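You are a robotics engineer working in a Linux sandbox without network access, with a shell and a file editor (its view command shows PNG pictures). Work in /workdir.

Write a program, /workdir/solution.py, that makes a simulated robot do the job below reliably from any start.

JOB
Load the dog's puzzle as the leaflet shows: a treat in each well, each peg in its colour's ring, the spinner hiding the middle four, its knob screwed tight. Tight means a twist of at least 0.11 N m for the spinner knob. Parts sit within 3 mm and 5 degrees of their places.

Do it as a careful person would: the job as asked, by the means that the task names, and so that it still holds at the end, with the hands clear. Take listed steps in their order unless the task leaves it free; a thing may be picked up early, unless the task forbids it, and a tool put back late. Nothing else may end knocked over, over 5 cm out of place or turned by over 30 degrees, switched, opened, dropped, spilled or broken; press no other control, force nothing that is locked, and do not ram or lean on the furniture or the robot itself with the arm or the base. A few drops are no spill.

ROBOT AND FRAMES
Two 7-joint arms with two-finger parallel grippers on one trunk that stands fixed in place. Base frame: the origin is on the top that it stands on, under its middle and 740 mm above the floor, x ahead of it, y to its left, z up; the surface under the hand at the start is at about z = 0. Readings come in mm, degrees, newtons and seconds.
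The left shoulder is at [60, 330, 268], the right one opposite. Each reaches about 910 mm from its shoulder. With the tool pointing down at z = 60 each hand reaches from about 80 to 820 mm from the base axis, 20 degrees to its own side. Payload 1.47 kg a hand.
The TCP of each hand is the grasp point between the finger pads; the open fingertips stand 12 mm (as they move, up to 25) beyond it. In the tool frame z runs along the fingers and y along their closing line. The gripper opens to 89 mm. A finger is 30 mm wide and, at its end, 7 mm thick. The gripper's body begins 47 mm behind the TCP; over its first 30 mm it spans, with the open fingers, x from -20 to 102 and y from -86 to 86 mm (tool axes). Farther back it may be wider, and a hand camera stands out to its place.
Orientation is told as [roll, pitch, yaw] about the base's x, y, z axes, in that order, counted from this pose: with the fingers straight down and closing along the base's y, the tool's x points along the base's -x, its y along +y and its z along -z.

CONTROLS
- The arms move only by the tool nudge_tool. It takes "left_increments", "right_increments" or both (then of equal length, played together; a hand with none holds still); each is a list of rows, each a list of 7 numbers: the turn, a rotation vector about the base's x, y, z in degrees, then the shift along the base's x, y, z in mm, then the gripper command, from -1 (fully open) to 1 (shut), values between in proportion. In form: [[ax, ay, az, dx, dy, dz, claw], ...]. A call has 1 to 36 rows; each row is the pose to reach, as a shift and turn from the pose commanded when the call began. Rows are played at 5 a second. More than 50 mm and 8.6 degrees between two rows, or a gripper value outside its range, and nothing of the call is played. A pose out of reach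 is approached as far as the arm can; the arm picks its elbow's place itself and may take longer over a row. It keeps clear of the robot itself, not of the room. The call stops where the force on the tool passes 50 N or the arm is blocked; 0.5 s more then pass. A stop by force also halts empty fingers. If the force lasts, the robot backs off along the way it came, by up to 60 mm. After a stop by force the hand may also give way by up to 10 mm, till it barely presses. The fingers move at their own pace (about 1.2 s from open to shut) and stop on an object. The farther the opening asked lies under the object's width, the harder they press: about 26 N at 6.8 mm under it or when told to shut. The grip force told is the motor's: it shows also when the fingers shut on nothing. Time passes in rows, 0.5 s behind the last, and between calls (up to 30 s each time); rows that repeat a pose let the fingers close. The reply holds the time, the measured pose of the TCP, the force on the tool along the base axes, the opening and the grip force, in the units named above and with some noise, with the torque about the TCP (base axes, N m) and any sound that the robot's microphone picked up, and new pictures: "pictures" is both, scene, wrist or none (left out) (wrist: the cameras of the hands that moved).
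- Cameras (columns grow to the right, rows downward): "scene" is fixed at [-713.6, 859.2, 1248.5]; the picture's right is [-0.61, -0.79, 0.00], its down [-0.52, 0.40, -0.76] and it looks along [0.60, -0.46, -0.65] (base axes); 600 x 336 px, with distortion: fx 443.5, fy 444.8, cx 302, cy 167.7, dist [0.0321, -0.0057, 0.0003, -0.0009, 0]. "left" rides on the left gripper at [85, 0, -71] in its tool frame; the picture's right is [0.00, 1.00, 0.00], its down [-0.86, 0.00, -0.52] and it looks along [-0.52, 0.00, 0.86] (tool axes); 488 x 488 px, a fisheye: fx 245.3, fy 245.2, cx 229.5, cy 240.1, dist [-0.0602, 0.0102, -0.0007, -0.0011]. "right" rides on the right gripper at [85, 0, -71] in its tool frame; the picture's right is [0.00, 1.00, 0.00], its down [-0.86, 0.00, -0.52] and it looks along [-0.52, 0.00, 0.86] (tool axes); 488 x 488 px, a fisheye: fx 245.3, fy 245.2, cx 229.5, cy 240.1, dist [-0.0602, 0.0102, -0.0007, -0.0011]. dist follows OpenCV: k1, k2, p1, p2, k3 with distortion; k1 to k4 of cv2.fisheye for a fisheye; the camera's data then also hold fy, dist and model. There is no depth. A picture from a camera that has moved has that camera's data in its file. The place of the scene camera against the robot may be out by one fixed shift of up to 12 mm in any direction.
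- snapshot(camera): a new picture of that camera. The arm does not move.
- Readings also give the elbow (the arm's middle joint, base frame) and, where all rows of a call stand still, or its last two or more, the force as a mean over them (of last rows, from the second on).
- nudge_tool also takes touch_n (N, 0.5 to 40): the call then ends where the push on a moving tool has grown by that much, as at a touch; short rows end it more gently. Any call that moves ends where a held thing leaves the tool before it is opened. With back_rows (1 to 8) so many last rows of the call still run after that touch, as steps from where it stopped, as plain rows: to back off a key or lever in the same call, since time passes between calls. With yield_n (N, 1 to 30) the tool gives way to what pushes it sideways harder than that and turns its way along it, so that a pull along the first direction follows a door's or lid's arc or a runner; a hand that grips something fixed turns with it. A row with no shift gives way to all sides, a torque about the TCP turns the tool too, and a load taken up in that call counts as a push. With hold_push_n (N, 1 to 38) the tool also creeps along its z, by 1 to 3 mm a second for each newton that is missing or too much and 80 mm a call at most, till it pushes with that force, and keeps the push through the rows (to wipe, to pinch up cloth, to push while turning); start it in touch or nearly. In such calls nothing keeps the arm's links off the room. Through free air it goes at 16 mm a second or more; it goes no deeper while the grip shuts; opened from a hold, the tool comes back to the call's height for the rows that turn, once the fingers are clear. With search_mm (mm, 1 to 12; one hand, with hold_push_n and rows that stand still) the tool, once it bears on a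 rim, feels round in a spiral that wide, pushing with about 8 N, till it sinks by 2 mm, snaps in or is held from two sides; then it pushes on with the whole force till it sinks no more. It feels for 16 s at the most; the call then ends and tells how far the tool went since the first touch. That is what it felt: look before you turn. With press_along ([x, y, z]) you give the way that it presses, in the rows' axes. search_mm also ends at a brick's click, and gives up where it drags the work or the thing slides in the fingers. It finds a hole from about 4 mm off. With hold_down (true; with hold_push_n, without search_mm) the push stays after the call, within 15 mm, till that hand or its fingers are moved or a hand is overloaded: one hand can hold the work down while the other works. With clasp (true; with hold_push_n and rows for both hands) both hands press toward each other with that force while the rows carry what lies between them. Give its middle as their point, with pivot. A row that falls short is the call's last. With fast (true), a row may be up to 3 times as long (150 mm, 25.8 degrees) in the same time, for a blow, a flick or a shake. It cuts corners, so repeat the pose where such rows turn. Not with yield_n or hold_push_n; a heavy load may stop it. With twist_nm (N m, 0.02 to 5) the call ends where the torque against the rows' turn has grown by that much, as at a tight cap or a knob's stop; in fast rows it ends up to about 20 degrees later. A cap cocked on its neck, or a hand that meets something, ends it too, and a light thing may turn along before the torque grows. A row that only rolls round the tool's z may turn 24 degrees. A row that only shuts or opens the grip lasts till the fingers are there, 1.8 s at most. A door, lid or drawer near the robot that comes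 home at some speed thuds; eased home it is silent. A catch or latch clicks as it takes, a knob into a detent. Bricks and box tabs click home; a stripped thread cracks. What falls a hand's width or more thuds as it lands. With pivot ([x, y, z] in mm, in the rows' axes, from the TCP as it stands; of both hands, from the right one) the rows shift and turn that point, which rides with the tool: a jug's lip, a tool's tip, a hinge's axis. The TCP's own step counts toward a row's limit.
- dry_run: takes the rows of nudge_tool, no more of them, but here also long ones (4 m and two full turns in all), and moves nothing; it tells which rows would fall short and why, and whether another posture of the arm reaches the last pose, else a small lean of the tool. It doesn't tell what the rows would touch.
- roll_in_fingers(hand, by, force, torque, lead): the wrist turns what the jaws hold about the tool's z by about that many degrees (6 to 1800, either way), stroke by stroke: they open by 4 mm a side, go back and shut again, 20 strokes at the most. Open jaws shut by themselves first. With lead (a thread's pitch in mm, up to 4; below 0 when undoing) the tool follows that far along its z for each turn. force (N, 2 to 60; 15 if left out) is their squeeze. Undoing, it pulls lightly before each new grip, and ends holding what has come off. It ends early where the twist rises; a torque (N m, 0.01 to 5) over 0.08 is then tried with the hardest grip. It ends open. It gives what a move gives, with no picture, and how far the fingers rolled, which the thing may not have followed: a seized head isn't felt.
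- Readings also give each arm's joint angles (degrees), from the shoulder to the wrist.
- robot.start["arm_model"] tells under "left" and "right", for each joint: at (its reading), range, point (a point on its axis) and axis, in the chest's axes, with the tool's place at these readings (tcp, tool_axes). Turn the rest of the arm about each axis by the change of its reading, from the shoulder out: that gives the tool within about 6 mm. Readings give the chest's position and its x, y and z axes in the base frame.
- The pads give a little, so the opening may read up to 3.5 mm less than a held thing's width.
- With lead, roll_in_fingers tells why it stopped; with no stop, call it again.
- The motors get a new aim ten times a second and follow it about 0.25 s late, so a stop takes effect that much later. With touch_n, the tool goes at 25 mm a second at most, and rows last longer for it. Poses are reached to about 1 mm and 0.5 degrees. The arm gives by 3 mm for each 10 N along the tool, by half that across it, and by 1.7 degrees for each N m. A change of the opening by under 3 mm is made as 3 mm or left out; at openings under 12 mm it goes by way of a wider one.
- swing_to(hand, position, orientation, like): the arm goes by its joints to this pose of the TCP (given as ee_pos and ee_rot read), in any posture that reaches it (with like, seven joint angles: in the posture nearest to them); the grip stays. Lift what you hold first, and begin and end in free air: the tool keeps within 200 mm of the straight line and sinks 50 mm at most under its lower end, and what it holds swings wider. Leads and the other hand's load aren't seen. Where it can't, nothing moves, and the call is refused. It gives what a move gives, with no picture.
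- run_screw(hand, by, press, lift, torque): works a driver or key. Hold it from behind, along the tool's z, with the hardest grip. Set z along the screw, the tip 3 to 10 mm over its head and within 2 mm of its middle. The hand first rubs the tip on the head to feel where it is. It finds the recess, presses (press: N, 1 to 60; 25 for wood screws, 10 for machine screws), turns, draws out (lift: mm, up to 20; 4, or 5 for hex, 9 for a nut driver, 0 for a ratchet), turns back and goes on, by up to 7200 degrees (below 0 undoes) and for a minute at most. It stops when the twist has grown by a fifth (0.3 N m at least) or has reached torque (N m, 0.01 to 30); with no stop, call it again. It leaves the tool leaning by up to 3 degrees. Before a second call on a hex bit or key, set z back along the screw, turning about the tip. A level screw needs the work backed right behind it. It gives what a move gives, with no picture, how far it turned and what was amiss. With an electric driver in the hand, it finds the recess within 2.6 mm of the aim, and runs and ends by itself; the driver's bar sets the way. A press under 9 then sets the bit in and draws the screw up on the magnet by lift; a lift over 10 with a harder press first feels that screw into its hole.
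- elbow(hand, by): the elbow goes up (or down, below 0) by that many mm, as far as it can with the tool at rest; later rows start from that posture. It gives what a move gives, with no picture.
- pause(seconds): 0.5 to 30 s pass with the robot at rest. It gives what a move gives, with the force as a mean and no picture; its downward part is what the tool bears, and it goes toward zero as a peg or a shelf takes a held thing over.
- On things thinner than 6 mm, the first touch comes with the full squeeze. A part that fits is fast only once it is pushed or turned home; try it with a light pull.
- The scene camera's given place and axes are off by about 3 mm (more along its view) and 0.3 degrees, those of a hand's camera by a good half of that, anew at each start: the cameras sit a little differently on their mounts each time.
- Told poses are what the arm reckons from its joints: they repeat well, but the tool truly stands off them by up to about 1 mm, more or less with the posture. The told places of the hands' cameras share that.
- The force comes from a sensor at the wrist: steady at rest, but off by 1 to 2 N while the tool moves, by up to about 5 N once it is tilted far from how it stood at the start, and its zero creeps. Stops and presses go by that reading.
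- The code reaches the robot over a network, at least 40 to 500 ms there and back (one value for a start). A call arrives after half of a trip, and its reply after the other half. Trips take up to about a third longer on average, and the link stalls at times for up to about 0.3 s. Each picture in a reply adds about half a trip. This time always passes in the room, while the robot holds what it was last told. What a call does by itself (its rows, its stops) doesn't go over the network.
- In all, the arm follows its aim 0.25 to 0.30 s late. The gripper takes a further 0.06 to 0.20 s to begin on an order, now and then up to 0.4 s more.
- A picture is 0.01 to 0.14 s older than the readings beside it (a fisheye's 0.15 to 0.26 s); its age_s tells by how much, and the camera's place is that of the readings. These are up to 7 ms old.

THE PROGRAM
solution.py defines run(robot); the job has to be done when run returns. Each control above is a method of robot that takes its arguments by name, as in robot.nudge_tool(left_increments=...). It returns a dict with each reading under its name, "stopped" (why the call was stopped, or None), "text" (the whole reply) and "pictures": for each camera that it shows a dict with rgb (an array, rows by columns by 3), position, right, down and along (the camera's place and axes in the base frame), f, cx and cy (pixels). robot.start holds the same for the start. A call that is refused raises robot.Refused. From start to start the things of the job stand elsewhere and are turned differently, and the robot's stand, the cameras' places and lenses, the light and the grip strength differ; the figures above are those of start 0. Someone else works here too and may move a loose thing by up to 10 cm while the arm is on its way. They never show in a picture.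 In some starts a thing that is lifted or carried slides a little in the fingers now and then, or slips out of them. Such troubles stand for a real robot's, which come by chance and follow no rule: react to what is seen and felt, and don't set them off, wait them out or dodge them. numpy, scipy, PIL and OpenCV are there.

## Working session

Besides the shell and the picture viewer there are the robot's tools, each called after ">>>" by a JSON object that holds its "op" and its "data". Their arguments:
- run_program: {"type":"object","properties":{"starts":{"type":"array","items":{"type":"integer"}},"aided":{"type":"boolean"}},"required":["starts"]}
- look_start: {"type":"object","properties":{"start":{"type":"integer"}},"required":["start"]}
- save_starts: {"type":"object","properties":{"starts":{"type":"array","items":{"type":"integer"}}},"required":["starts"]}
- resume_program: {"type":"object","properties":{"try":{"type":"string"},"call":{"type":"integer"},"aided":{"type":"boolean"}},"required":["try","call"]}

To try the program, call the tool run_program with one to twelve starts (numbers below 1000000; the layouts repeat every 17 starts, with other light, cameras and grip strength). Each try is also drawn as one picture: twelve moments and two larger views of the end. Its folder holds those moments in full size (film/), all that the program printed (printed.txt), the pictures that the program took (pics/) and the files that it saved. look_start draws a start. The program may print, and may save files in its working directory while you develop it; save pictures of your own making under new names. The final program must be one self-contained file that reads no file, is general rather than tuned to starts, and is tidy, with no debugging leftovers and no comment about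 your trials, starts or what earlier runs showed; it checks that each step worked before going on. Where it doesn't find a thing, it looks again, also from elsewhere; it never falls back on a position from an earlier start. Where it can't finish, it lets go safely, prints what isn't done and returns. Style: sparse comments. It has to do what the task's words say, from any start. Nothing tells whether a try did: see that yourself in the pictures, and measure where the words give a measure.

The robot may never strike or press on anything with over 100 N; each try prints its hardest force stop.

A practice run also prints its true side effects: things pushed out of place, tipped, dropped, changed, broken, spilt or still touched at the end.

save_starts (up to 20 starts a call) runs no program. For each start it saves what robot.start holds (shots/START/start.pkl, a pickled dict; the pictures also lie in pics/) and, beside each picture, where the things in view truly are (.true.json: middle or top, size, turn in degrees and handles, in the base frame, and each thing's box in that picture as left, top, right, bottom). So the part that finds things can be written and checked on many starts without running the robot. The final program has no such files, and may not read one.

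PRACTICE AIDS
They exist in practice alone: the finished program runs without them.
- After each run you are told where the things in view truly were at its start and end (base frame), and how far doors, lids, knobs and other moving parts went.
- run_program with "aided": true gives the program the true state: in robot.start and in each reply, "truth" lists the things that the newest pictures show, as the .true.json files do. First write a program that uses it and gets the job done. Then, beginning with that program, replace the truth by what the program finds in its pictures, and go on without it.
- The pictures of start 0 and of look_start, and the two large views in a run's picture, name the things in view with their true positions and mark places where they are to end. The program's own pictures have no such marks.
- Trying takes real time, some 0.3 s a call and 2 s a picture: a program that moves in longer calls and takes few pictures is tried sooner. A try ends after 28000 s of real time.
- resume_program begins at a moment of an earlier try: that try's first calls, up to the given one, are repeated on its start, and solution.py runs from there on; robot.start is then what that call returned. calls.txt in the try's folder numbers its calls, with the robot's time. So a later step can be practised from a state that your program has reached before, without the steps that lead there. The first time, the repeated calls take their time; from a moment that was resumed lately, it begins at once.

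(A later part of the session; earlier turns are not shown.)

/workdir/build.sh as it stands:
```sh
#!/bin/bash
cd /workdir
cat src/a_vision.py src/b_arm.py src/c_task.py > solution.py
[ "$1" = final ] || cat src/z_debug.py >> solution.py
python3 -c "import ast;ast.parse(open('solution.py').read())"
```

View /workdir/runs/006_start9/film.png

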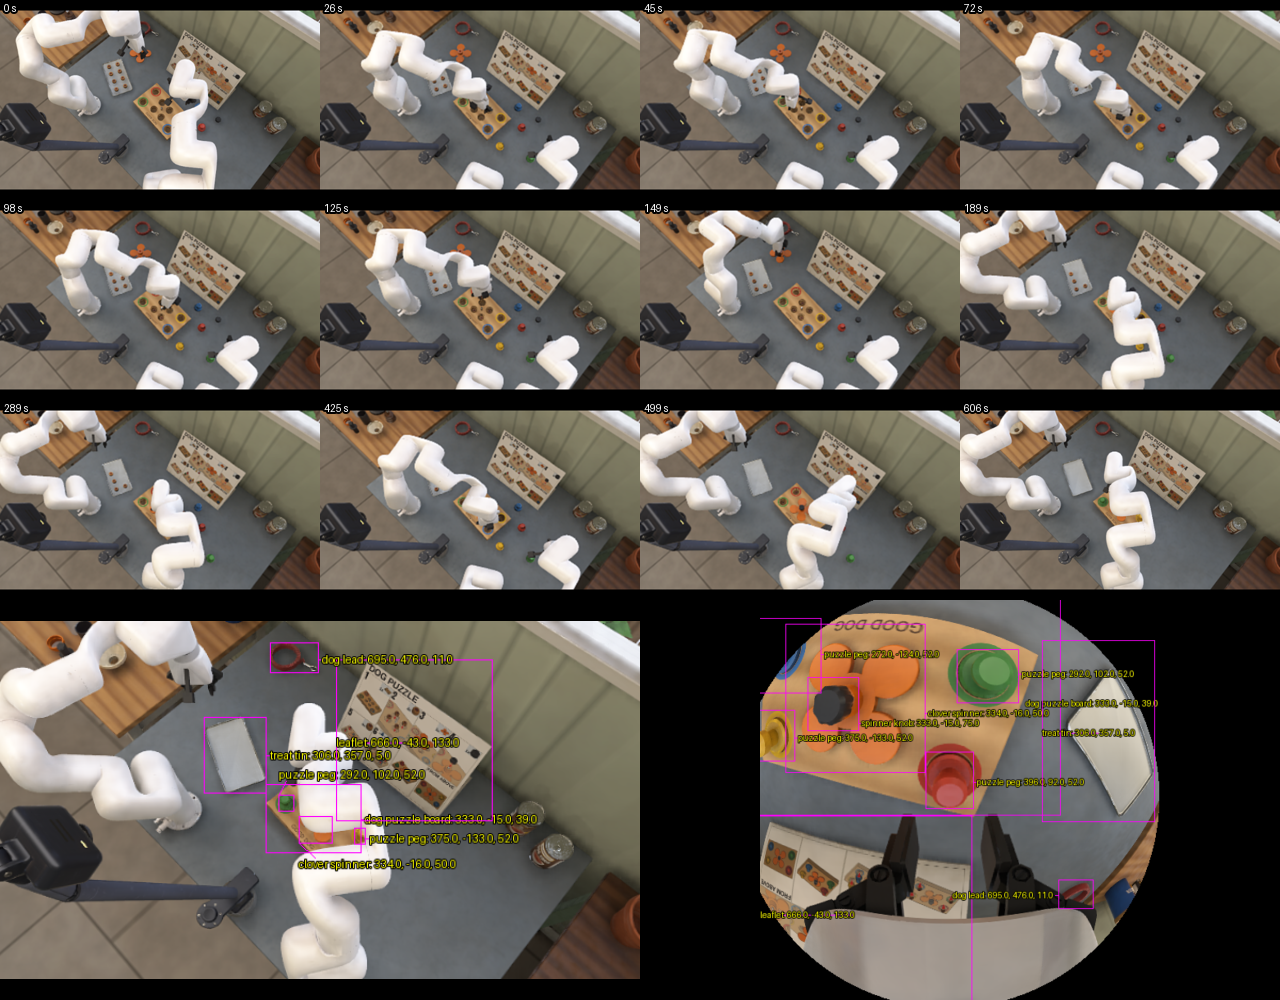

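```bash
cd /workdir && cut -c1-230 runs/006_start9/printed.txt | sed -n 1,110p
```

```text
#1 t3.1 r travel<park<clear_way<survey  p[319.7, -450.5, 260.2] r[0.1, 0.1, -44.6] F[0.1, 0.2, 0.2] T0.0 w88.8/0.0 J3=-33.5 
#2 t5.0 l travel<survey  p[330.0, 330.0, 260.1] r[-0.2, 0.0, 20.2] F[-0.1, 0.0, 0.3] T0.01 w88.8/0.0 J3=-18.6 
   fit refine board [334.45 -16.19  -0.01] yaw 84.7 lean 0.0 d[-0.01  0.02 -0.01] m1.00
#4 t7.4 l travel<park<clear_way<survey  p[319.7, 450.0, 259.9] r[0.2, 0.0, 44.8] F[-0.2, 0.1, 0.2] T0.0 w88.8/0.0 J3=-27.7 
#5 t9.1 r travel<survey  p[330.3, -328.8, 260.2] r[-0.4, -0.2, -20.2] F[-0.1, -0.1, 0.2] T0.01 w88.8/0.0 J3=-24.4 
   fit refine board [334.97 -15.81  -0.47] yaw 84.7 lean 0.0 d[ 0.53  0.38 -0.47] m0.98
#7 t11.4 r travel<park<clear_way<calibrate<pick  p[319.8, -451.3, 259.5] r[0.5, 0.3, -44.8] F[0.1, 0.1, 0.2] T0.0 w88.8/0.0 J3=-33.9 
#8 t15.3 l travel<calibrate<pick<put_treat  p[359.8, -21.4, 190.0] r[0.0, 0.0, -11.6] F[0.3, 0.1, 0.3] T0.0 w88.8/0.0 J3=-1.6 
   fit refine board [333.93 -17.49   0.14] yaw 84.8 lean 0.1 d[-1.05 -1.67  0.14] m0.99
#10 t18.8 l travel<calibrate<pick<put_treat  p[350.2, 1.7, 144.7] r[0.1, 0.0, 48.1] F[-0.2, 0.0, 0.2] T0.0 w88.8/0.0 J3=-1.1 
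   fit refine board [335.   -15.04  -0.18] yaw 84.7 lean 0.1 d[ 1.1   2.39 -0.18] m1.00
#12 t22.6 l travel<calibrate<pick<put_treat  p[323.0, 7.0, 145.1] r[-0.3, -0.1, 118.4] F[0.2, 0.0, 0.1] T-0.01 w88.8/0.1 J3=2.5 
   fit refine board [333.6  -12.39  -0.15] yaw 84.7 lean 0.1 d[-1.34  2.67 -0.15] m0.99
#14 t26.2 l travel<calibrate<pick<put_treat  p[309.1, -16.7, 145.2] r[0.0, 0.1, -171.4] F[0.2, 0.1, 0.5] T0.0 w88.8/0.0 J3=7.2 
   fit refine board [330.85 -13.24  -0.17] yaw 84.8 lean 0.1 d[-2.71 -0.77 -0.17] m1.00
   calibrate (array([ 1.38, -0.65, -0.8 ,  0.18,  0.12,  0.14]), np.float64(0.9901380670611439))
#17 t32.2 l travel<approach<pick<put_treat  p[370.9, 418.9, 145.1] r[0.1, 0.2, 56.4] F[-0.2, -0.1, 0.0] T0.0 w50.1/0.1 J3=-53.1 
#19 t34.0 l move<pick<put_treat  p[368.8, 420.9, 56.7] r[0.1, -0.2, 55.8] F[-0.2, -0.5, 0.2] T0.01 w50.1/0.0 J3=-70.9 
   fit pick treat [368.83 420.33   4.69] yaw -0.0 lean 0.0 d[ 0.36 -0.27  0.69] m1.00
   fit pick treat [369.3  420.77   4.  ] yaw -0.0 lean 0.0 d[ 0.46  0.43 -0.  ] m1.00
#21 t35.5 l settle<pick<put_treat  p[369.3, 421.1, 53.0] r[0.0, 0.1, 55.8] F[-0.1, -0.2, 0.1] T0.0 w40.0/0.0 J3=-72.7 
#22 t37.0 l move<pick<put_treat {'touch_n': 5} p[369.1, 421.0, 36.0] r[0.0, -0.3, 55.9] F[-0.2, -0.1, 0.3] T0.0 w40.0/0.0 J3=-80.0 
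#23 t38.8 l grip<pick<put_treat  p[369.3, 421.1, 36.2] r[0.0, -0.3, 55.9] F[-0.2, -0.1, 0.5] T0.0 w24.1/27.8 J3=-79.9 
   fit pick treat [368.51 420.84   4.  ] yaw -0.0 lean 0.0 d[-0.79  0.07 -0.  ] m1.00
#25 t40.4 l raise_elbow<approach<bring<put_treat {'by': 300} p[369.4, 421.2, 36.2] r[0.0, -0.3, 55.9] F[-0.2, -0.1, 0.5] T0.01 w24.1/28.3 J3=-71.5  left hand out of reach, approached as far as the arm can: row 1
#27 t44.5 l travel<approach<bring<put_treat  p[300.2, 22.2, 144.7] r[-0.1, -0.2, 118.2] F[0.0, 0.1, -0.1] T0.01 w24.1/27.9 J3=1.7 
   fit see_held treat [300.41  22.29 112.5 ] yaw 62.3 lean 0.1 d[ 0.27  0.93 -0.  ] m0.98
   fit refine board [332.83 -14.61   0.02] yaw 84.7 lean 0.0 d[ 1.96 -1.32  0.02] m0.99
#29 t46.4 l align<bring<put_treat  p[303.7, 21.1, 74.3] r[-0.1, -0.2, 118.2] F[-0.1, 0.0, -0.1] T0.01 w24.1/27.8 J3=2.1 
   fit see_held treat [303.64  21.19  42.1 ] yaw 62.3 lean 0.1 d[-0.28 -0.01 -0.  ] m0.86
   fit refine board [332.23 -14.86   0.03] yaw 84.7 lean 0.0 d[-0.6  -0.26  0.03] m0.99
#31 t47.9 l settle<align<bring<put_treat  p[302.4, 21.1, 74.7] r[-0.1, -0.2, 118.2] F[-0.1, 0.0, -0.2] T0.01 w24.1/27.8 J3=2.1 
#32 t49.1 l settle<align<bring<put_treat  p[303.3, 21.5, 74.0] r[0.2, -0.4, 118.2] F[0.0, 0.0, 0.2] T0.0 w24.1/27.7 J3=2.1 
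#33 t50.2 l settle<align<bring<put_treat  p[302.5, 20.8, 74.0] r[0.2, -0.4, 118.1] F[-0.1, -0.1, 0.3] T-0.01 w24.1/28.1 J3=2.1 
#34 t52.0 l move<lower<put_treat {'touch_n': 2} p[302.9, 20.0, 61.4] r[0.2, -0.4, 118.1] F[0.3, 0.2, 0.2] T0.0 w24.1/27.9 J3=2.2 
#35 t53.1 l grip<let_go<put_treat  p[302.7, 20.0, 61.4] r[-0.5, 0.0, 118.1] F[0.1, 0.3, 0.2] T0.0 w37.5/0.0 J3=2.2 
#36 t54.5 l move<let_go<put_treat  p[302.5, 20.9, 145.5] r[0.1, -0.3, 118.1] F[-0.1, -0.5, 0.2] T-0.01 w37.5/0.1 J3=2.8 
   fit refine board [332.56 -14.94  -0.27] yaw 84.7 lean 0.0 d[ 0.34 -0.09 -0.27] m0.98
#39 t58.8 l travel<approach<pick<put_treat  p[342.4, 371.8, 144.8] r[0.0, 0.1, -151.3] F[-0.2, -0.6, 0.0] T0.0 w49.6/0.1 J3=-17.1 
#41 t60.6 l move<pick<put_treat  p[342.6, 372.6, 56.6] r[-0.1, -0.1, -151.5] F[-0.5, 0.1, 0.2] T0.0 w49.6/0.1 J3=-20.2 
   fit pick treat [342.45 372.36   4.5 ] yaw 0.0 lean 0.0 d[ 0.12 -0.2   0.5 ] m0.99
   fit pick treat [342.08 372.02   4.  ] yaw 0.0 lean 0.0 d[-0.37 -0.34 -0.  ] m0.98
#43 t62.1 l settle<pick<put_treat  p[342.1, 371.7, 53.0] r[0.0, 0.1, -151.5] F[-0.5, -0.2, 0.2] T0.01 w39.5/0.1 J3=-20.2 
#44 t63.7 l move<pick<put_treat {'touch_n': 5} p[341.6, 372.7, 36.0] r[0.0, 0.0, -151.5] F[-0.1, 0.0, 0.1] T0.0 w39.5/0.1 J3=-20.9 
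#45 t65.5 l grip<pick<put_treat  p[341.5, 372.6, 36.1] r[0.0, 0.1, -151.5] F[-0.2, -0.1, 0.5] T0.0 w24.4/28.8 J3=-20.9 
   fit pick treat [341.22 372.8    4.  ] yaw 0.0 lean 0.0 d[-0.86  0.78 -0.  ] m0.88
#48 t70.2 l travel<approach<bring<put_treat  p[297.5, -45.7, 144.7] r[0.2, 0.1, -147.9] F[-0.3, -0.2, -0.1] T0.0 w24.4/28.3 J3=23.9 
   fit see_held treat [297.22 -44.76 112.6 ] yaw 3.6 lean 0.2 d[-0.05  0.86 -0.  ] m1.00
   fit refine board [332.76 -14.47  -0.24] yaw 84.7 lean 0.0 d[ 0.2   0.45 -0.24] m1.00
#50 t72.1 l align<bring<put_treat  p[297.1, -44.4, 74.1] r[0.1, 0.1, -147.9] F[-0.2, -0.3, -0.1] T0.0 w24.4/28.1 J3=22.9 
   fit see_held treat [296.75 -43.81  42.  ] yaw 3.6 lean 0.1 d[-0.03 -0.4  -0.  ] m0.80
   fit refine board [332.48 -15.06   0.11] yaw 84.7 lean 0.0 d[-0.26 -0.59  0.11] m0.99
#52 t73.6 l settle<align<bring<put_treat  p[297.3, -45.9, 74.2] r[0.1, 0.1, -147.9] F[0.0, -0.2, 0.3] T0.0 w24.4/27.8 J3=22.9 
#53 t74.8 l settle<align<bring<put_treat  p[296.6, -45.3, 74.1] r[-0.4, 0.0, -147.9] F[0.0, -0.2, 0.1] T-0.01 w24.4/27.5 J3=23.0 
#54 t75.9 l settle<align<bring<put_treat  p[297.5, -44.5, 74.2] r[0.1, 0.1, -147.9] F[-0.1, 0.0, 0.0] T0.0 w24.4/28.1 J3=22.9 
#55 t77.1 l settle<align<bring<put_treat  p[297.3, -46.1, 73.9] r[0.1, 0.1, -147.9] F[-0.6, -0.1, -0.1] T0.0 w24.4/27.4 J3=22.9 
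#56 t78.9 l move<lower<put_treat {'touch_n': 2} p[296.9, -45.2, 61.6] r[0.1, 0.1, -147.9] F[-0.1, 0.0, 0.0] T0.0 w24.4/27.8 J3=22.4 
#57 t80.0 l grip<let_go<put_treat  p[296.9, -45.2, 61.6] r[0.1, 0.1, -147.9] F[-0.1, 0.0, 0.1] T0.01 w38.1/0.0 J3=22.4 
#58 t81.4 l move<let_go<put_treat  p[296.5, -45.1, 144.6] r[0.0, 0.0, -147.9] F[-0.3, -0.4, -0.4] T0.0 w38.1/0.0 J3=24.1 
   fit refine board [332.39 -14.79  -0.25] yaw 84.7 lean 0.0 d[-0.07  0.27 -0.25] m0.97
#61 t86.5 l travel<approach<pick<put_treat  p[316.4, 447.4, 145.2] r[-0.3, -0.2, -75.3] F[0.0, -0.3, -0.2] T0.0 w50.1/0.1 J3=-13.3 
#63 t88.4 l move<pick<put_treat  p[317.0, 445.7, 56.9] r[0.0, 0.1, -75.4] F[-0.1, -0.4, 0.3] T0.0 w50.1/0.1 J3=-14.9 
   fit pick treat [316.69 446.43   4.6 ] yaw 0.0 lean 0.0 d[ 0.17 -0.12  0.6 ] m1.00
   fit pick treat [316.89 445.87   4.  ] yaw 0.0 lean 0.0 d[ 0.2  -0.55 -0.  ] m1.00
#65 t89.9 l settle<pick<put_treat  p[316.9, 445.9, 52.8] r[0.1, 0.1, -75.9] F[0.0, -0.3, -0.2] T0.01 w40.0/0.1 J3=-15.1 
#66 t91.5 l move<pick<put_treat {'touch_n': 5} p[317.2, 445.9, 36.0] r[0.1, 0.1, -75.4] F[-0.4, -0.2, 0.2] T0.01 w40.0/0.1 J3=-15.5 
#67 t92.7 l grip<pick<put_treat  p[317.2, 446.0, 36.2] r[0.1, 0.1, -75.4] F[-0.4, -0.2, 0.3] T0.0 w24.1/27.4 J3=-15.5 
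   fit pick treat [316.77 445.84   4.  ] yaw 0.0 lean 0.0 d[-0.11 -0.03 -0.  ] m0.93
#70 t97.8 l travel<approach<bring<put_treat  p[362.4, -50.8, 144.8] r[-0.2, -0.1, -81.6] F[0.0, 0.1, -0.2] T0.01 w24.1/27.7 J3=30.1 
   fit see_held treat [361.37 -50.58 112.6 ] yaw -6.2 lean 0.4 d[-0.43  0.47 -0.  ] m0.98
   fit refine board [332.51 -14.46  -0.14] yaw 84.6 lean 0.1 d[ 0.13  0.35 -0.14] m0.96
#72 t99.7 l align<bring<put_treat  p[362.9, -50.4, 73.9] r[0.0, 0.5, -81.5] F[0.0, -0.1, 0.1] T0.01 w24.1/28.1 J3=27.1 
   fit see_held treat [362.16 -50.37  41.71] yaw -6.1 lean 0.4 d[ 0.23 -0.54 -0.  ] m0.83
   fit refine board [332.68 -15.19   0.07] yaw 84.7 lean 0.0 d[ 0.19 -0.68  0.07] m0.96
#74 t101.2 l settle<align<bring<put_treat  p[363.1, -50.2, 74.3] r[-0.1, -0.3, -81.5] F[-0.1, 0.0, 0.0] T0.0 w24.1/27.7 J3=27.3 
#75 t102.4 l settle<align<bring<put_treat  p[363.9, -51.4, 74.0] r[0.0, 0.4, -81.5] F[-0.2, 0.0, 0.0] T0.0 w24.1/28.0 J3=27.0 
#76 t103.5 l settle<align<bring<put_treat  p[363.1, -50.2, 75.1] r[0.3, 0.1, -81.5] F[-0.1, -0.1, -0.1] T0.0 w24.1/27.8 J3=27.1 
#77 t104.7 l settle<align<bring<put_treat  p[362.4, -51.0, 74.0] r[-0.1, -0.2, -81.5] F[-0.1, -0.2, -0.3] T0.01 w24.1/27.8 J3=27.3 
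#78 t106.4 l move<lower<put_treat {'touch_n': 2} p[362.8, -51.0, 60.5] r[0.0, 0.4, -81.6] F[-0.7, -0.1, 0.0] T0.0 w24.1/27.9 J3=26.2 
#79 t108.0 l grip<let_go<put_treat  p[363.2, -51.0, 61.0] r[0.0, 0.4, -81.6] F[-0.2, 0.2, 0.2] T0.0 w38.1/0.1 J3=26.2 
#80 t109.4 l move<let_go<put_treat  p[363.1, -51.1, 145.3] r[0.1, 0.4, -81.6] F[0.0, 0.2, -0.2] T0.0 w38.1/0.0 J3=28.7 
   fit refine board [332.32 -14.65  -0.18] yaw 84.6 lean 0.1 d[-0.35  0.56 -0.18] m0.97
#83 t113.3 l travel<approach<pick<put_treat  p[320.7, 321.4, 144.6] r[-0.4, -0.2, -42.0] F[0.0, -0.2, 0.0] T0.0 w50.1/0.1 J3=4.7 
#85 t115.2 l move<pick<put_treat  p[321.7, 320.5, 57.2] r[0.2, 0.1, -42.0] F[0.0, 0.1, 0.0] T0.0 w50.1/0.1 J3=7.2 
   fit pick treat [321.54 320.52   4.24] yaw -0.0 lean 0.0 d[ 0.15 -0.23  0.24] m1.00
   fit pick treat [321.75 320.26   4.  ] yaw -0.0 lean 0.0 d[ 0.21 -0.26 -0.  ] m1.00
#87 t116.7 l settle<pick<put_treat  p[321.7, 320.5, 53.1] r[0.3, 0.0, -42.0] F[0.1, -0.2, 0.0] T0.01 w40.0/0.2 J3=7.3 
#88 t118.3 l move<pick<put_treat {'touch_n': 5} p[321.5, 320.2, 35.7] r[-0.2, 0.1, -42.0] F[-0.2, -0.2, -0.3] T0.0 w40.0/0.0 J3=7.3 
#89 t119.4 l grip<pick<put_treat  p[321.2, 320.1, 35.5] r[-0.2, 0.1, -42.0] F[-0.5, -0.2, 0.0] T0.0 w24.1/27.4 J3=7.3 
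   fit pick treat [321.35 319.95   4.  ] yaw -0.0 lean 0.0 d[-0.39 -0.31 -0.  ] m1.00
#91 dry left hand would fall short: row 20, 21, 22, 23, 24, 25, 26, 27, 28, 29, 30 (row 20: the arm would meet the robot's body; short by 3.0 mm and 125.0 degrees; another posture of the arm reaches the last 
#92 dry left hand would fall short: row 19, 20, 21, 22, 23, 24, 25, 26, 27, 28, 29, 30 (row 19: the arm would meet the robot's body; short by 2.0 mm and 123.0 degrees; another posture of the arm reaches the l
#93 dry left hand would fall short: row 17, 18, 19, 20, 21, 22, 23, 24, 25, 26, 27, 28, 29, 30 (row 17: the arm would meet the robot's body; short by 5.0 mm and 126.0 degrees; another posture of the arm reach
#94 dry left hand would fall short: row 21, 22, 23, 24, 25, 26, 27, 28, 29, 30 (row 21: the arm would meet the robot's body; short by 6.0 mm and 129.0 degrees; another posture of the arm reaches the last pose
#96 t124.8 l travel<approach<bring<put_treat  p[369.0, 15.3, 144.7] r[0.2, -0.1, -115.4] F[0.0, -0.2, -0.2] T0.0 w24.1/27.9 J3=23.0 
   fit see_held treat [367.83  14.6  113.2 ] yaw -73.4 lean 0.4 d[-1.22 -0.31 -0.  ] m0.95
   fit refine board [332.34 -14.46  -0.28] yaw 84.7 lean 0.1 d[ 0.03  0.24 -0.28] m0.99
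#98 t126.7 l align<bring<put_treat  p[368.4, 15.5, 73.6] r[-0.2, 0.0, -115.4] F[-0.2, -0.1, -0.3] T0.0 w24.1/28.3 J3=22.0 
   fit see_held treat [367.35  14.92  42.11] yaw -73.4 lean 0.1 d[ 0.29 -0.03 -0.  ] m0.86
   fit refine board [332.58 -15.     0.02] yaw 84.7 lean 0.1 d[ 0.25 -0.5   0.02] m1.00
#100 t128.2 l settle<align<bring<put_treat  p[370.3, 15.3, 73.8] r[0.0, 0.5, -115.4] F[0.1, 0.2, -0.4] T0.0 w24.1/28.4 J3=21.8 
#101 t129.4 l settle<align<bring<put_treat  p[368.9, 15.5, 73.7] r[-0.2, 0.0, -115.4] F[0.2, -0.1, -0.3] T0.0 w24.1/28.2 J3=22.0 
#102 t130.5 l settle<align<bring<put_treat  p[369.1, 14.9, 73.4] r[0.3, -0.2, -115.4] F[-0.1, 0.2, -0.3] T0.0 w24.1/28.0 J3=22.0 
#103 t131.7 l settle<align<bring<put_treat  p[369.3, 15.3, 73.2] r[0.0, 0.5, -115.4] F[0.2, 0.0, -0.1] T0.0 w24.1/28.2 J3=21.8 
#104 t133.3 l move<lower<put_treat {'touch_n': 2} p[368.9, 15.7, 61.1] r[-0.1, 0.0, -115.4] F[0.2, 0.0, -0.3] T-0.01 w24.1/27.5 J3=21.5 
#105 t134.4 l grip<let_go<put_treat  p[369.8, 15.2, 62.0] r[-0.1, 0.0, -115.4] F[0.2, 0.0, -0.4] T0.01 w37.5/0.1 J3=21.5 
#106 t135.9 l move<let_go<put_treat  p[369.3, 15.4, 145.4] r[0.3, -0.2, -115.4] F[-0.2, 0.2, -0.4] T0.0 w37.5/0.2 J3=22.9 
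   fit refine board [332.64 -14.69  -0.47] yaw 84.7 lean 0.1 d[ 0.07  0.34 -0.47] m0.97
#109 t139.9 l travel<approach<pick<put_on  p[536.2, 377.7, 144.5] r[-0.3, 0.1, -64.6] F[-0.6, -0.2, -0.1] T0.0 w55.7/0.0 J3=-2.6 
#111 t141.8 l move<pick<put_on  p[534.8, 375.8, 63.7] r[0.1, 0.3, -64.2] F[-0.3, 0.0, -0.4] T-0.01 w55.7/0.0 J3=-2.6 
```

```bash
cd /workdir && cut -c1-420 runs/006_start9/printed.txt | sed -n 110,200p
```

```text
#111 t141.8 l move<pick<put_on  p[534.8, 375.8, 63.7] r[0.1, 0.3, -64.2] F[-0.3, 0.0, -0.4] T-0.01 w55.7/0.0 J3=-2.6 
   fit pick spinner [534.78 376.31   0.  ] yaw -2.9 lean 0.0 d[-0.26  0.17  0.  ] m0.68
#113 t143.3 l settle<pick<put_on  p[534.6, 375.6, 60.3] r[0.4, -0.2, -64.2] F[-0.2, 0.0, 0.0] T0.0 w45.6/0.1 J3=-2.4 
#114 t144.4 l settle<pick<put_on  p[535.7, 376.7, 59.8] r[-0.2, 0.1, -64.7] F[-0.3, -0.3, 0.0] T-0.01 w45.6/0.0 J3=-2.5 
#115 t145.6 l settle<pick<put_on  p[534.3, 376.8, 60.7] r[-0.1, -0.4, -64.2] F[-0.1, -0.1, -0.3] T0.0 w45.6/0.0 J3=-2.4 
#116 t146.8 l settle<pick<put_on  p[534.9, 376.0, 59.7] r[-0.2, 0.1, -64.2] F[-0.1, -0.3, -0.3] T-0.01 w45.6/0.0 J3=-2.5 
#117 t148.8 l move<pick<put_on {'touch_n': 5} p[535.0, 376.0, 34.3] r[0.2, 0.3, -64.2] F[-0.2, 0.2, -0.2] T0.0 w45.6/0.1 J3=-2.7 
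#118 t150.5 l grip<pick<put_on  p[534.9, 375.8, 34.7] r[0.1, 0.2, -64.6] F[-0.3, -0.7, 1.2] T-0.02 w29.7/28.2 J3=-2.5 
   fit pick spinner [534.95 376.23   0.  ] yaw 1.7 lean 0.0 d[ 0.18 -0.08 -0.  ] m0.52
#121 t155.6 l travel<approach<bring<put_on  p[331.3, -15.0, 144.4] r[-0.1, 0.1, -161.3] F[-0.4, -0.2, -0.9] T0.01 w29.7/28.1 J3=24.7 
   fit see_held spinner [331.33 -13.71 109.7 ] yaw -93.8 lean 0.2 d[-0.29  1.3   0.  ] m0.62
   fit refine board [332.85 -14.68  -0.14] yaw 84.8 lean 0.0 d[ 0.21  0.07 -0.14] m1.00
#123 t157.3 l align<bring<put_on  p[333.6, -14.8, 118.1] r[-0.2, 0.1, -162.8] F[0.2, 0.0, -0.8] T0.01 w29.7/27.3 J3=24.5 
   fit see_held spinner [333.11 -13.58  83.4 ] yaw -95.4 lean 0.3 d[-0.54 -0.13  0.  ] m0.63
   fit refine board [332.53 -14.87   0.09] yaw 84.7 lean 0.0 d[-0.31 -0.21  0.09] m0.98
#125 t159.1 l settle<align<bring<put_on  p[332.8, -17.0, 118.0] r[0.3, 0.3, -162.8] F[0.0, 0.2, -0.8] T0.01 w29.7/27.2 J3=24.6 
#126 t160.2 l settle<align<bring<put_on  p[332.9, -15.3, 117.9] r[-0.2, 0.1, -162.8] F[-0.3, -0.2, -0.8] T0.0 w29.7/27.5 J3=24.6 
#127 t161.4 l settle<align<bring<put_on  p[332.9, -16.1, 117.7] r[0.1, 0.2, -162.5] F[0.1, -0.2, -0.9] T-0.01 w29.7/28.2 J3=24.6 
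#128 t165.8 l move<lower<put_on {'touch_n': 4} p[333.1, -16.3, 70.7] r[0.1, 0.2, -162.5] F[-0.8, 0.0, 3.2] T0.01 w29.7/28.0 J3=23.5 stopped in row 17 (left hand): the force on the tool changed by as much as was asked; the 
#129 t167.0 l grip<let_go<put_on  p[333.1, -16.2, 70.6] r[0.1, 0.2, -162.5] F[-0.1, -0.3, -0.2] T0.0 w44.0/0.1 J3=23.5 
#130 t168.1 l move<let_go<put_on  p[332.1, -16.0, 144.9] r[0.1, 0.2, -162.5] F[-0.2, -0.2, -0.1] T0.0 w44.0/0.0 J3=24.8 
#132 t174.4 l travel<park<clear_way<calibrate<pick  p[320.4, 449.9, 259.9] r[-0.4, -0.1, 44.6] F[0.0, 0.1, -0.3] T-0.01 w44.0/0.1 J3=-39.4 
#133 t178.2 r travel<calibrate<pick<put_knob  p[357.6, -9.9, 189.5] r[-0.2, -0.2, 9.1] F[0.1, -0.2, 0.4] T0.01 w56.0/0.2 J3=-12.3 
   fit refine board [333.99 -15.02  -1.38] yaw 84.8 lean 0.0 d[ 1.47 -0.16 -1.38] m1.00
#135 t181.6 r travel<calibrate<pick<put_knob  p[349.3, -34.6, 145.5] r[0.0, 0.2, -50.8] F[-0.1, -0.2, 0.5] T0.02 w56.0/0.0 J3=-9.6 
   fit refine board [335.34 -13.97  -1.56] yaw 84.8 lean 0.1 d[ 1.37  1.06 -1.56] m0.99
#137 t185.2 r travel<calibrate<pick<put_knob  p[322.7, -35.7, 145.2] r[0.1, 0.2, -120.9] F[0.0, -0.1, 0.4] T0.01 w56.0/0.1 J3=-2.8 
   fit refine board [336.11 -15.27  -1.46] yaw 84.8 lean 0.1 d[ 0.81 -1.27 -1.46] m1.00
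#139 t188.8 r travel<calibrate<pick<put_knob  p[311.4, -10.5, 144.4] r[0.0, -0.2, 168.7] F[0.1, -0.2, 0.3] T0.01 w56.0/0.1 J3=4.5 
   fit refine board [335.61 -16.52  -1.64] yaw 84.8 lean 0.1 d[-0.47 -1.23 -1.64] m1.00
   calibrate (array([-0.77,  1.14, -1.06, -0.1 , -0.04,  0.02]), np.float64(0.9934426229508196))
#142 t194.8 r travel<approach<pick<put_knob  p[529.7, -296.8, 145.7] r[-0.1, 0.2, -65.7] F[-0.1, -0.2, 0.4] T0.01 w56.0/0.1 J3=-28.5 
#144 t196.6 r move<pick<put_knob  p[529.6, -297.1, 55.1] r[-0.1, -0.2, -65.2] F[-0.1, -0.1, 0.6] T0.01 w56.0/0.1 J3=-27.8 
   fit pick knob [ 529.73 -295.99    0.  ] yaw 5.5 lean 0.0 d[-0.74  0.39 -0.  ] m0.62
#146 t198.1 r settle<pick<put_knob  p[529.5, -295.3, 52.4] r[0.5, -0.1, -61.9] F[-0.1, -0.1, 0.6] T0.01 w44.8/0.0 J3=-26.7 
#147 t199.2 r settle<pick<put_knob  p[530.3, -295.8, 51.2] r[-0.2, 0.2, -61.9] F[-0.1, -0.2, 0.5] T0.0 w44.8/0.1 J3=-26.5 
#148 t201.0 r move<pick<put_knob {'touch_n': 5} p[529.1, -295.8, 28.2] r[-0.1, -0.2, -62.0] F[-0.1, -0.2, 0.4] T0.0 w44.8/0.0 J3=-24.8 
#149 t202.7 r grip<pick<put_knob  p[529.1, -295.8, 28.4] r[0.0, -0.2, -61.9] F[-0.3, -0.3, 0.7] T0.01 w31.6/28.0 J3=-24.8 
   fit pick knob [ 530.42 -295.27   -0.  ] yaw 8.4 lean 0.0 d[ 0.69  0.72 -0.  ] m0.76
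#152 t207.4 r travel<approach<bring<put_knob  p[335.5, -17.9, 144.5] r[0.0, -0.1, 18.6] F[-0.1, -0.2, 0.3] T0.01 w31.6/27.4 J3=-5.5 
   fit see_held knob [336.4  -17.32 116.1 ] yaw 90.7 lean 0.1 d[ 1.25 -0.8  -0.  ] m0.64
   fit refine board [335.15 -15.44   0.22] yaw 84.7 lean 0.1 d[-0.42  1.07  0.22] m1.00
#154 t209.1 r align<bring<put_knob  p[334.7, -16.4, 110.8] r[0.0, -0.1, 18.5] F[-0.1, -0.2, 0.5] T0.01 w31.6/27.8 J3=-5.1 
   fit see_held knob [334.78 -16.8   82.4 ] yaw 92.4 lean 0.1 d[-0.81 -0.97  0.  ] m0.49
   fit refine board [334.95 -15.17   0.14] yaw 84.7 lean 0.0 d[-0.15  0.29  0.14] m1.00
#156 t210.7 r settle<align<bring<put_knob  p[334.9, -15.1, 111.2] r[0.0, -0.1, 18.5] F[-0.1, -0.3, 0.4] T0.01 w31.6/28.2 J3=-5.0 
#157 t211.9 r settle<align<bring<put_knob  p[335.0, -14.6, 109.9] r[0.0, -0.1, 18.5] F[-0.3, -0.2, 0.4] T0.01 w31.6/28.1 J3=-5.0 
#158 t213.1 r settle<align<bring<put_knob  p[334.9, -14.8, 110.3] r[0.3, -0.5, 18.5] F[0.0, 0.0, 0.5] T0.0 w31.6/28.0 J3=-5.0 
#159 t214.6 r move<lower<put_knob {'touch_n': 3} p[334.5, -14.3, 104.0] r[-0.4, -0.2, 18.4] F[-0.7, -0.4, 1.1] T0.01 w31.6/27.5 J3=-4.8 stopped in row 4 (right hand): the force on the tool changed by as much as was asked; the 
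#161 t216.7 r put_knob<<module> {'hold_push_n': 4, 'twist_nm': 0.1} p[334.0, -15.3, 101.1] r[-0.1, -0.3, -39.8] F[-3.1, -3.3, 4.2] T0.03 w31.6/28.0 J3=-4.3 
#162 t218.4 r put_knob<<module> {'hold_push_n': 4, 'twist_nm': 0.1} p[333.6, -15.5, 100.9] r[0.0, -0.4, -97.7] F[-1.7, -2.1, 1.5] T0.01 w31.6/27.8 J3=-4.1 
#163 t220.2 r put_knob<<module> {'hold_push_n': 4, 'twist_nm': 0.1} p[333.5, -15.0, 100.9] r[0.1, -0.5, -155.7] F[-3.2, -4.0, 4.2] T0.02 w31.6/27.5 J3=-4.0 
#164 t221.9 r put_knob<<module> {'hold_push_n': 4, 'twist_nm': 0.1} p[333.6, -14.8, 100.7] r[0.0, -0.5, 146.5] F[-4.0, -2.6, 4.3] T0.03 w31.6/27.6 J3=-4.0 
#165 t223.7 r put_knob<<module> {'hold_push_n': 4, 'twist_nm': 0.1} p[333.8, -14.6, 100.5] r[0.0, -0.4, 88.2] F[-4.6, -3.2, 4.3] T0.03 w31.6/28.2 J3=-4.0 
#167 t289.2 r put_knob<<module><_run_code {'by': 1800, 'force': 15, 'torque': 0.15, 'lead': 1.5} p[333.6, -15.3, 97.8] r[-0.5, -0.5, 78.3] F[-0.3, -0.1, 0.7] T-0.01 w46.8/0.0 J3=15.6  fingers rolled: 910.0 strokes: 6
t: 289.2
left_ee_pos: [320.4, 450.0, 259.9]
left_ee_rot: [-0.3, -0.1, 44.7]
left_force: [-0.1, 0.2, -0.4]
left_mean force: [-0.1, 0.14, -0.27]
left_ft_torque: [-0.02, -0.03, 0.0]
left_opening: 44.0
left_gripper_force: 0.0
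left_joint angles: [29.4, -53.0, -39.3, 142.9, -30.5, 83.5, -128.5]
left_elbow: [-106.1, 462.2, 477.0]
right_ee_pos: [333.6, -15.3, 97.8]
right_ee_rot: [-0.5, -0.5, 78.3]
right_force: [-0.3, -0.1, 0.7]
right_mean force: [-0.46, -0.14, 0.72]
right_ft_torque: [-0.01, -0.02, -0.01]
right_opening: 46.8
right_gripper_force: 0.0
right_joint angles: [33.5, 1.7, 15.6, 139.0, -1.1, 38.7, 151.6]
right_elbow: [101.9, -285.2, 558.9]
chest position: [0.1, -0.1, 268.1]
chest axes: [[1.0, 0.0, 0.0], [0.0, 1.0, 0.0], [0.0, 0.0, 1.0]]
fingers rolled: 910.0
strokes: 6
#168 t354.1 r put_knob<<module><_run_code {'by': 1800, 'force': 15, 'torque': 0.15, 'lead': 1.5} p[333.6, -15.5, 94.4] r[-0.2, -0.4, 77.8] F[-0.2, -0.3, 0.8] T0.0 w45.9/0.1 J3=19.6  fingers rolled: 900.0 strokes: 6
t: 354.1
left_ee_pos: [320.4, 450.0, 259.9]
left_ee_rot: [-0.3, -0.1, 44.7]
left_force: [-0.4, 0.3, -0.2]
left_mean force: [-0.28, 0.36, -0.27]
left_ft_torque: [-0.04, -0.07, -0.01]
left_opening: 44.0
left_gripper_force: 0.0
left_joint angles: [29.4, -53.0, -39.3, 142.9, -30.4, 83.5, -128.5]
left_elbow: [-106.1, 462.2, 477.0]
right_ee_pos: [333.6, -15.5, 94.4]
right_ee_rot: [-0.2, -0.4, 77.8]
```

```bash
cd /workdir && grep -n -E "lower<put_on|settle<align<bring<put_on|fit (see_held|pick) (blue|green|yellow|red)|grip<pick<put_on" runs/006_start9/printed.txt | cut -c1-200 | tail -45; ls runs/006_start9; du -sh runs/006_start9
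```

```text
117:#118 t150.5 l grip<pick<put_on  p[534.9, 375.8, 34.7] r[0.1, 0.2, -64.6] F[-0.3, -0.7, 1.2] T-0.02 w29.7/28.2 J3=-2.5 
125:#125 t159.1 l settle<align<bring<put_on  p[332.8, -17.0, 118.0] r[0.3, 0.3, -162.8] F[0.0, 0.2, -0.8] T0.01 w29.7/27.2 J3=24.6 
126:#126 t160.2 l settle<align<bring<put_on  p[332.9, -15.3, 117.9] r[-0.2, 0.1, -162.8] F[-0.3, -0.2, -0.8] T0.0 w29.7/27.5 J3=24.6 
127:#127 t161.4 l settle<align<bring<put_on  p[332.9, -16.1, 117.7] r[0.1, 0.2, -162.5] F[0.1, -0.2, -0.9] T-0.01 w29.7/28.2 J3=24.6 
128:#128 t165.8 l move<lower<put_on {'touch_n': 4} p[333.1, -16.3, 70.7] r[0.1, 0.2, -162.5] F[-0.8, 0.0, 3.2] T0.01 w29.7/28.0 J3=23.5 stopped in row 17 (left hand): the force on the tool changed by 
328:   fit pick blue [ 505.28 -159.09    0.  ] yaw 0.0 lean 0.0 d[0.28 0.48 0.  ] m0.87
332:#268 t505.8 r grip<pick<put_on  p[505.0, -159.3, 52.0] r[-0.1, 0.0, -18.9] F[-0.3, -0.1, 1.5] T0.01 w29.7/27.3 J3=-41.7 
333:   fit pick blue [ 505.07 -158.71    0.  ] yaw 0.0 lean 0.0 d[-0.21  0.38  0.  ] m0.87
335:   fit see_held blue [ 272.39 -120.92   93.1 ] yaw -96.4 lean 0.3 d[ 1.88  1.22 -0.  ] m0.91
338:   fit see_held blue [ 273.46 -122.95   41.31] yaw -96.3 lean 0.4 d[-0.21  0.1  -0.  ] m0.71
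340:#275 t515.3 r move<lower<put_on {'touch_n': 4} p[271.8, -124.5, 78.3] r[-0.2, -0.1, -115.5] F[-0.2, -0.2, 1.0] T0.01 w29.7/27.8 J3=-24.2 stopped in row 6 (right hand): the force on the tool change
345:   fit pick green [ 321.77 -406.83    0.  ] yaw 0.0 lean 0.0 d[ 0.17 -0.45  0.  ] m1.00
350:#288 t530.6 r grip<pick<put_on  p[322.4, -406.3, 52.0] r[0.1, 0.4, -176.2] F[0.2, -0.5, 1.6] T0.01 w29.7/27.9 J3=-49.1 
351:   fit pick green [ 321.86 -406.82    0.  ] yaw 0.0 lean 0.0 d[ 0.09  0.01 -0.  ] m0.94
354:   fit see_held green [295.   103.37  92.6 ] yaw -72.2 lean 0.3 d[ 0.71  1.21 -0.  ] m0.79
357:   fit see_held green [293.79 101.9   42.1 ] yaw -72.1 lean 0.4 d[ 0.26 -0.27 -0.  ] m0.64
359:#296 t540.3 r settle<align<bring<put_on  p[292.4, 100.5, 94.4] r[0.0, 0.5, 111.7] F[-0.2, -0.1, 0.3] T0.01 w29.7/28.2 J3=21.5 
360:#297 t541.5 r settle<align<bring<put_on  p[293.1, 99.8, 94.4] r[0.0, 0.5, 111.7] F[-0.4, -0.1, 0.4] T0.01 w29.7/28.0 J3=21.4 
361:#298 t542.6 r settle<align<bring<put_on  p[292.3, 100.7, 93.0] r[0.0, 0.5, 111.7] F[-0.3, -0.3, 0.4] T0.01 w29.7/27.9 J3=21.4 
362:#299 t543.8 r settle<align<bring<put_on  p[293.0, 99.8, 94.1] r[0.0, 0.5, 111.7] F[-0.2, -0.1, 0.2] T0.0 w29.7/28.4 J3=21.4 
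363:#300 t546.2 r move<lower<put_on {'touch_n': 4} p[293.1, 100.2, 78.3] r[0.0, 0.4, 111.7] F[0.0, -0.2, 1.0] T0.01 w29.7/28.1 J3=20.9 stopped in row 7 (right hand): the force on the tool changed by a
368:   fit pick yellow [ 253.78 -237.76   -0.  ] yaw -0.0 lean 0.0 d[ 0.4   0.35 -0.  ] m0.99
371:#311 t560.5 r grip<pick<put_on  p[255.1, -237.5, 51.7] r[0.1, -5.3, -169.6] F[-0.2, -0.4, 1.3] T0.01 w29.7/28.3 J3=-7.8 
372:   fit pick yellow [ 254.11 -238.42   -0.  ] yaw 0.0 lean 0.0 d[ 0.33 -0.65 -0.  ] m0.98
374:   fit see_held yellow [ 378.03 -135.31   93.09] yaw 91.5 lean 0.4 d[ 1.25 -2.06  0.  ] m0.69
377:   fit see_held yellow [ 376.28 -132.84   41.63] yaw 91.5 lean 0.3 d[-0.19  0.27  0.  ] m0.77
379:#318 t569.5 r settle<align<bring<put_on  p[375.9, -129.7, 94.4] r[-0.2, -5.1, -78.1] F[-0.3, -0.4, 0.3] T0.01 w29.7/27.9 J3=-13.4 
380:#319 t570.6 r settle<align<bring<put_on  p[374.9, -129.0, 93.3] r[0.5, -5.3, -78.1] F[-0.2, -0.5, 0.3] T0.01 w29.7/28.2 J3=-13.1 
381:#320 t571.8 r settle<align<bring<put_on  p[374.4, -129.6, 93.0] r[-0.2, -5.1, -78.1] F[-0.1, -0.4, 0.2] T0.01 w29.7/27.4 J3=-13.3 
382:#321 t572.9 r settle<align<bring<put_on  p[375.5, -129.8, 94.2] r[0.1, -5.6, -78.1] F[-0.3, -0.5, 0.0] T0.01 w29.7/28.0 J3=-13.1 
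383:#322 t575.4 r move<lower<put_on {'touch_n': 4} p[375.2, -129.8, 78.0] r[-0.2, -5.1, -78.1] F[-0.6, -0.3, 0.6] T0.01 w29.7/27.4 J3=-13.1 stopped in row 7 (right hand): the force on the tool changed
388:   fit pick red [ 423.9  -257.08   -0.  ] yaw -0.0 lean 0.0 d[-0.02 -0.29 -0.  ] m1.00
391:#333 t586.6 r grip<pick<put_on  p[423.9, -257.4, 51.6] r[-0.1, -0.2, -99.0] F[-0.2, -0.4, 0.8] T0.01 w28.8/27.8 J3=-24.2 
392:   fit pick red [ 425.31 -256.85   -0.  ] yaw -0.0 lean 0.0 d[ 1.41  0.23 -0.  ] m1.00
394:   fit see_held red [398.68  91.69  93.81] yaw 110.6 lean 0.4 d[ 1.42 -1.27 -0.  ] m0.93
397:   fit see_held red [396.49  91.84  41.91] yaw 110.6 lean 0.1 d[-0.63 -0.04 -0.  ] m0.83
399:#340 t595.5 r settle<align<bring<put_on  p[396.4, 94.1, 93.3] r[-0.2, -0.2, 11.6] F[-0.2, -0.2, 0.2] T0.01 w28.8/27.6 J3=-6.0 
400:#341 t597.4 r settle<align<bring<put_on  p[397.2, 91.4, 94.0] r[-0.2, -0.2, 11.6] F[-0.2, -0.2, 0.0] T0.0 w28.8/28.3 J3=-6.0 
401:#342 t599.4 r settle<align<bring<put_on  p[396.8, 93.4, 93.2] r[0.5, -0.4, 11.6] F[-0.2, -0.3, 0.0] T0.01 w28.8/28.0 J3=-5.7 
402:#343 t600.5 r settle<align<bring<put_on  p[396.3, 93.0, 94.3] r[-0.2, -0.2, 11.6] F[-0.2, -0.4, 0.0] T0.02 w28.8/28.0 J3=-5.9 
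403:#344 t602.9 r move<lower<put_on {'touch_n': 4} p[397.0, 92.7, 77.9] r[0.2, 0.0, 11.6] F[-0.1, -0.1, 0.8] T0.02 w28.8/28.6 J3=-5.2 stopped in row 7 (right hand): the force on the tool changed by as
calls.txt
film
film.png
pics
printed.txt
solution.py
36M	runs/006_start9
```

```bash
cd /workdir && cut -c1-420 runs/006_start9/printed.txt | sed -n 200,250p; find / -name log.pkl -newer build.sh 2>/dev/null | head; ls runs/006_start9/pics | wc -l; ls runs/006_start9/pics | sed -n 1,400p | tr '\n' ' ' | cut -c1-1500; df -h /workdir | tail -1; tail -5 runs/006_start9/calls.txt
```

```text
right_ee_rot: [-0.2, -0.4, 77.8]
right_force: [-0.2, -0.3, 0.8]
right_mean force: [-0.14, -0.28, 0.77]
right_ft_torque: [0.03, -0.02, 0.0]
right_opening: 45.9
right_gripper_force: 0.1
right_joint angles: [29.3, 2.3, 19.6, 139.0, -1.2, 38.4, 152.0]
right_elbow: [105.1, -285.0, 559.0]
chest position: [0.1, -0.1, 268.1]
chest axes: [[1.0, 0.0, 0.0], [0.0, 1.0, 0.0], [0.0, 0.0, 1.0]]
fingers rolled: 900.0
strokes: 6
#169 t378.7 r put_knob<<module><_run_code {'by': 1800, 'force': 15, 'torque': 0.15, 'lead': 1.5} p[334.1, -15.3, 94.2] r[-0.1, 0.3, 168.8] F[0.1, -0.1, 0.7] T0.0 w45.9/0.1 J3=22.3 the twist at the wrist rose to the torque asked for fingers rolled: 85.0 strokes: 3
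t: 378.7
left_ee_pos: [320.4, 450.0, 259.9]
left_ee_rot: [-0.3, -0.1, 44.7]
left_force: [-0.4, 0.4, -0.2]
left_mean force: [-0.31, 0.33, -0.17]
left_ft_torque: [-0.05, -0.07, -0.01]
left_opening: 44.0
left_gripper_force: 0.0
left_joint angles: [29.4, -53.0, -39.3, 142.9, -30.4, 83.5, -128.5]
left_elbow: [-106.1, 462.2, 477.0]
right_ee_pos: [334.1, -15.3, 94.2]
right_ee_rot: [-0.1, 0.3, 168.8]
right_force: [0.1, -0.1, 0.7]
right_mean force: [-0.08, -0.16, 0.69]
right_ft_torque: [0.01, 0.03, 0.0]
right_opening: 45.9
right_gripper_force: 0.1
right_joint angles: [26.7, 2.6, 22.3, 138.7, -2.0, 38.7, 61.7]
right_elbow: [105.9, -284.0, 558.0]
chest position: [0.1, -0.1, 268.1]
chest axes: [[1.0, 0.0, 0.0], [0.0, 1.0, 0.0], [0.0, 0.0, 1.0]]
fingers rolled: 85.0
strokes: 3
stopped: the twist at the wrist rose to the torque asked for
#170 t380.4 r grip<let_go<put_knob  p[334.1, -15.3, 94.1] r[-0.1, 0.3, 168.8] F[0.0, -0.3, 0.7] T-0.01 w42.8/0.0 J3=22.3 
#171 t381.6 r move<let_go<put_knob  p[333.8, -15.5, 144.3] r[-0.1, 0.4, 168.8] F[-0.2, -0.2, 0.6] T-0.01 w42.8/0.0 J3=22.3 
#173 t387.7 r travel<park<clear_way<approach<pick  p[320.1, -449.7, 260.7] r[0.4, 0.0, -44.5] F[-0.1, -0.2, 0.4] T0.0 w50.1/0.2 J3=-39.7 
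#175 t390.5 l travel<approach<pick<put_treat  p[298.8, 266.1, 144.2] r[0.0, -0.2, 24.8] F[-0.4, 0.0, 0.1] T0.0 w50.1/0.0 J3=-30.9 
#177 t392.2 l move<pick<put_treat  p[295.6, 268.7, 57.9] r[0.3, 0.2, 25.3] F[-0.5, 0.1, -0.2] T-0.01 w50.1/0.0 J3=-39.0 
   fit pick treat [296.   269.08   3.1 ] yaw 0.0 lean 0.0 d[ 0.22  0.6  -0.9 ] m1.00
   fit pick treat [295.37 268.96   4.  ] yaw -0.0 lean 0.0 d[-0.63 -0.12 -0.  ] m1.00
#179 t393.8 l settle<pick<put_treat  p[295.7, 268.5, 52.9] r[-0.3, -0.1, 24.8] F[-0.4, 0.1, 0.1] T-0.01 w40.0/0.1 J3=-39.6 
#180 t395.4 l move<pick<put_treat {'touch_n': 5} p[295.8, 268.9, 35.2] r[0.2, 0.0, 24.8] F[-0.5, 0.1, 0.4] T-0.01 w40.0/0.2 J3=-41.5 
#181 t396.5 l grip<pick<put_treat  p[295.6, 268.9, 35.6] r[0.2, 0.0, 24.8] F[-0.5, 0.1, 0.1] T-0.01 w24.1/28.2 J3=-41.4 
   fit pick treat [295.35 269.54   4.  ] yaw -0.0 lean 0.0 d[-0.02  0.58 -0.  ] m1.00
#184 t401.4 l travel<approach<bring<put_treat  p[294.1, 101.7, 144.8] r[-0.5, 0.3, 105.7] F[-0.3, -0.1, -0.2] T-0.01 w24.1/27.6 J3=-2.4 
   fit see_held treat [293.48 102.32 113.19] yaw 80.9 lean 0.8 d[-0.37  0.81 -0.  ] m0.97
   fit refine board [332.33 -14.76   0.01] yaw 84.7 lean 0.0 d[-2.61  0.4   0.01] m1.00
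198
000_left.json 000_left.png 000_right.json 000_right.png 000_scene.json 000_scene.png 004_left.json 004_left.png 007_right.json 007_right.png 011_left.json 011_left.png 014_left.json 014_left.png 016_left.json 016_left.png 019_left.json 019_left.png 023_left.json 023_left.png 025_left.json 025_left.png 030_left.json 030_left.png 035_left.json 035_left.png 037_left.json 037_left.png 045_left.json 045_left.png 049_left.json 049_left.png 051_left.json 051_left.png 056_left.json 056_left.png 059_left.json 059_left.png 062_left.json 062_left.png 071_left.json 071_left.png 075_left.json 075_left.png 077_left.json 077_left.png 082_left.json 082_left.png 086_left.json 086_left.png 088_left.json 088_left.png 098_left.json 098_left.png 101_left.json 101_left.png 104_left.json 104_left.png 108_left.json 108_left.png 116_left.json 116_left.png 118_left.json 118_left.png 127_left.json 127_left.png 131_left.json 131_left.png 133_left.json 133_left.png 141_left.json 141_left.png 144_left.json 144_left.png 147_left.json 147_left.png 155_left.json 155_left.png 159_right.json 159_right.png 161_right.json 161_right.png 163_right.json 163_right.png 166_right.json 166_right.png 169_right.json 169_right.png 171_right.json 171_right.png 177_right.json 177_right.png 180_right.json 180_right.png 182_right.json 182_right.png 188_right.json 188_right.png 195_right.json 195_right.png 204_right.json 204_right.png 208_left.json 208_left.png 210_left.json 210_left.png 214_left.json 214_left.png 218_left.jso
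/dev/vda        252G  1.5G   80G   2% /
343 600.5 s nudge_tool
344 602.9 s nudge_tool
345 604.0 s nudge_tool
346 605.2 s nudge_tool
347 605.4 s snapshot
```

```bash
cd /workdir && sed -n 160,175p runs/006_start9/calls.txt && cat > solution.py <<'EOF'
import numpy as np, pickle
np.set_printoptions(precision=2,suppress=True,linewidth=200)
def run(robot):
    def show(tag,R): print(tag,R['t'],R['right_ee_pos'],R['right_ee_rot'],R['right_force'],R['right_ft_torque'],R['right_opening'],R['right_gripper_force'],R['stopped'],[ (k,v) for k,v in R.items() if 'sound' in k or 'hear' in k or 'mean' in k and 'right' in k])
    R=robot.start; show('s',R)
    R=robot.nudge_tool(right_increments=[[0,0,0,0,0,0,1]]*2); show('grip',R)
    for k in range(14):
        R=robot.nudge_tool(right_increments=[[0,0,-1.5,0,0,0,1]]*2); show('turn',R)
    for k in range(12):
        R=robot.nudge_tool(right_increments=[[0,0,-4,0,0,0,1]]*2); show('turn4',R)
    print(R['text'])
    R=robot.nudge_tool(right_increments=[[0,0,0,0,0,0,0]]*2); show('open',R)
    R=robot.nudge_tool(right_increments=[[0,0,0,0,0,25,0],[0,0,0,0,0,50,0]],pictures='wrist'); show('up',R)
    rng=np.random.default_rng(0); c=np.zeros(3); p0=np.array(R['right_ee_pos'])
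    for k in range(45):
        d=rng.normal(size=3)*[0.3,1,3][k//15]; c+=d
        if k%5==4: c-=d; d=d*0
        R=robot.nudge_tool(right_increments=[[0,0,0,*d.tolist(),0]]*2)
        print(d,'cmd',c,'err',np.array(R['right_ee_pos'])-p0-c,R['right_ee_rot'],R['right_joint angles'])
EOF
```

```text
160 214.8 s snapshot
161 216.7 s nudge_tool
162 218.4 s nudge_tool
163 220.2 s nudge_tool
164 221.9 s nudge_tool
165 223.7 s nudge_tool
166 223.9 s snapshot
167 289.2 s roll_in_fingers
168 354.1 s roll_in_fingers
169 378.7 s roll_in_fingers
170 380.4 s nudge_tool
171 381.6 s nudge_tool
172 381.8 s snapshot
173 387.7 s nudge_tool
174 387.9 s dry_run
175 390.5 s nudge_tool
```

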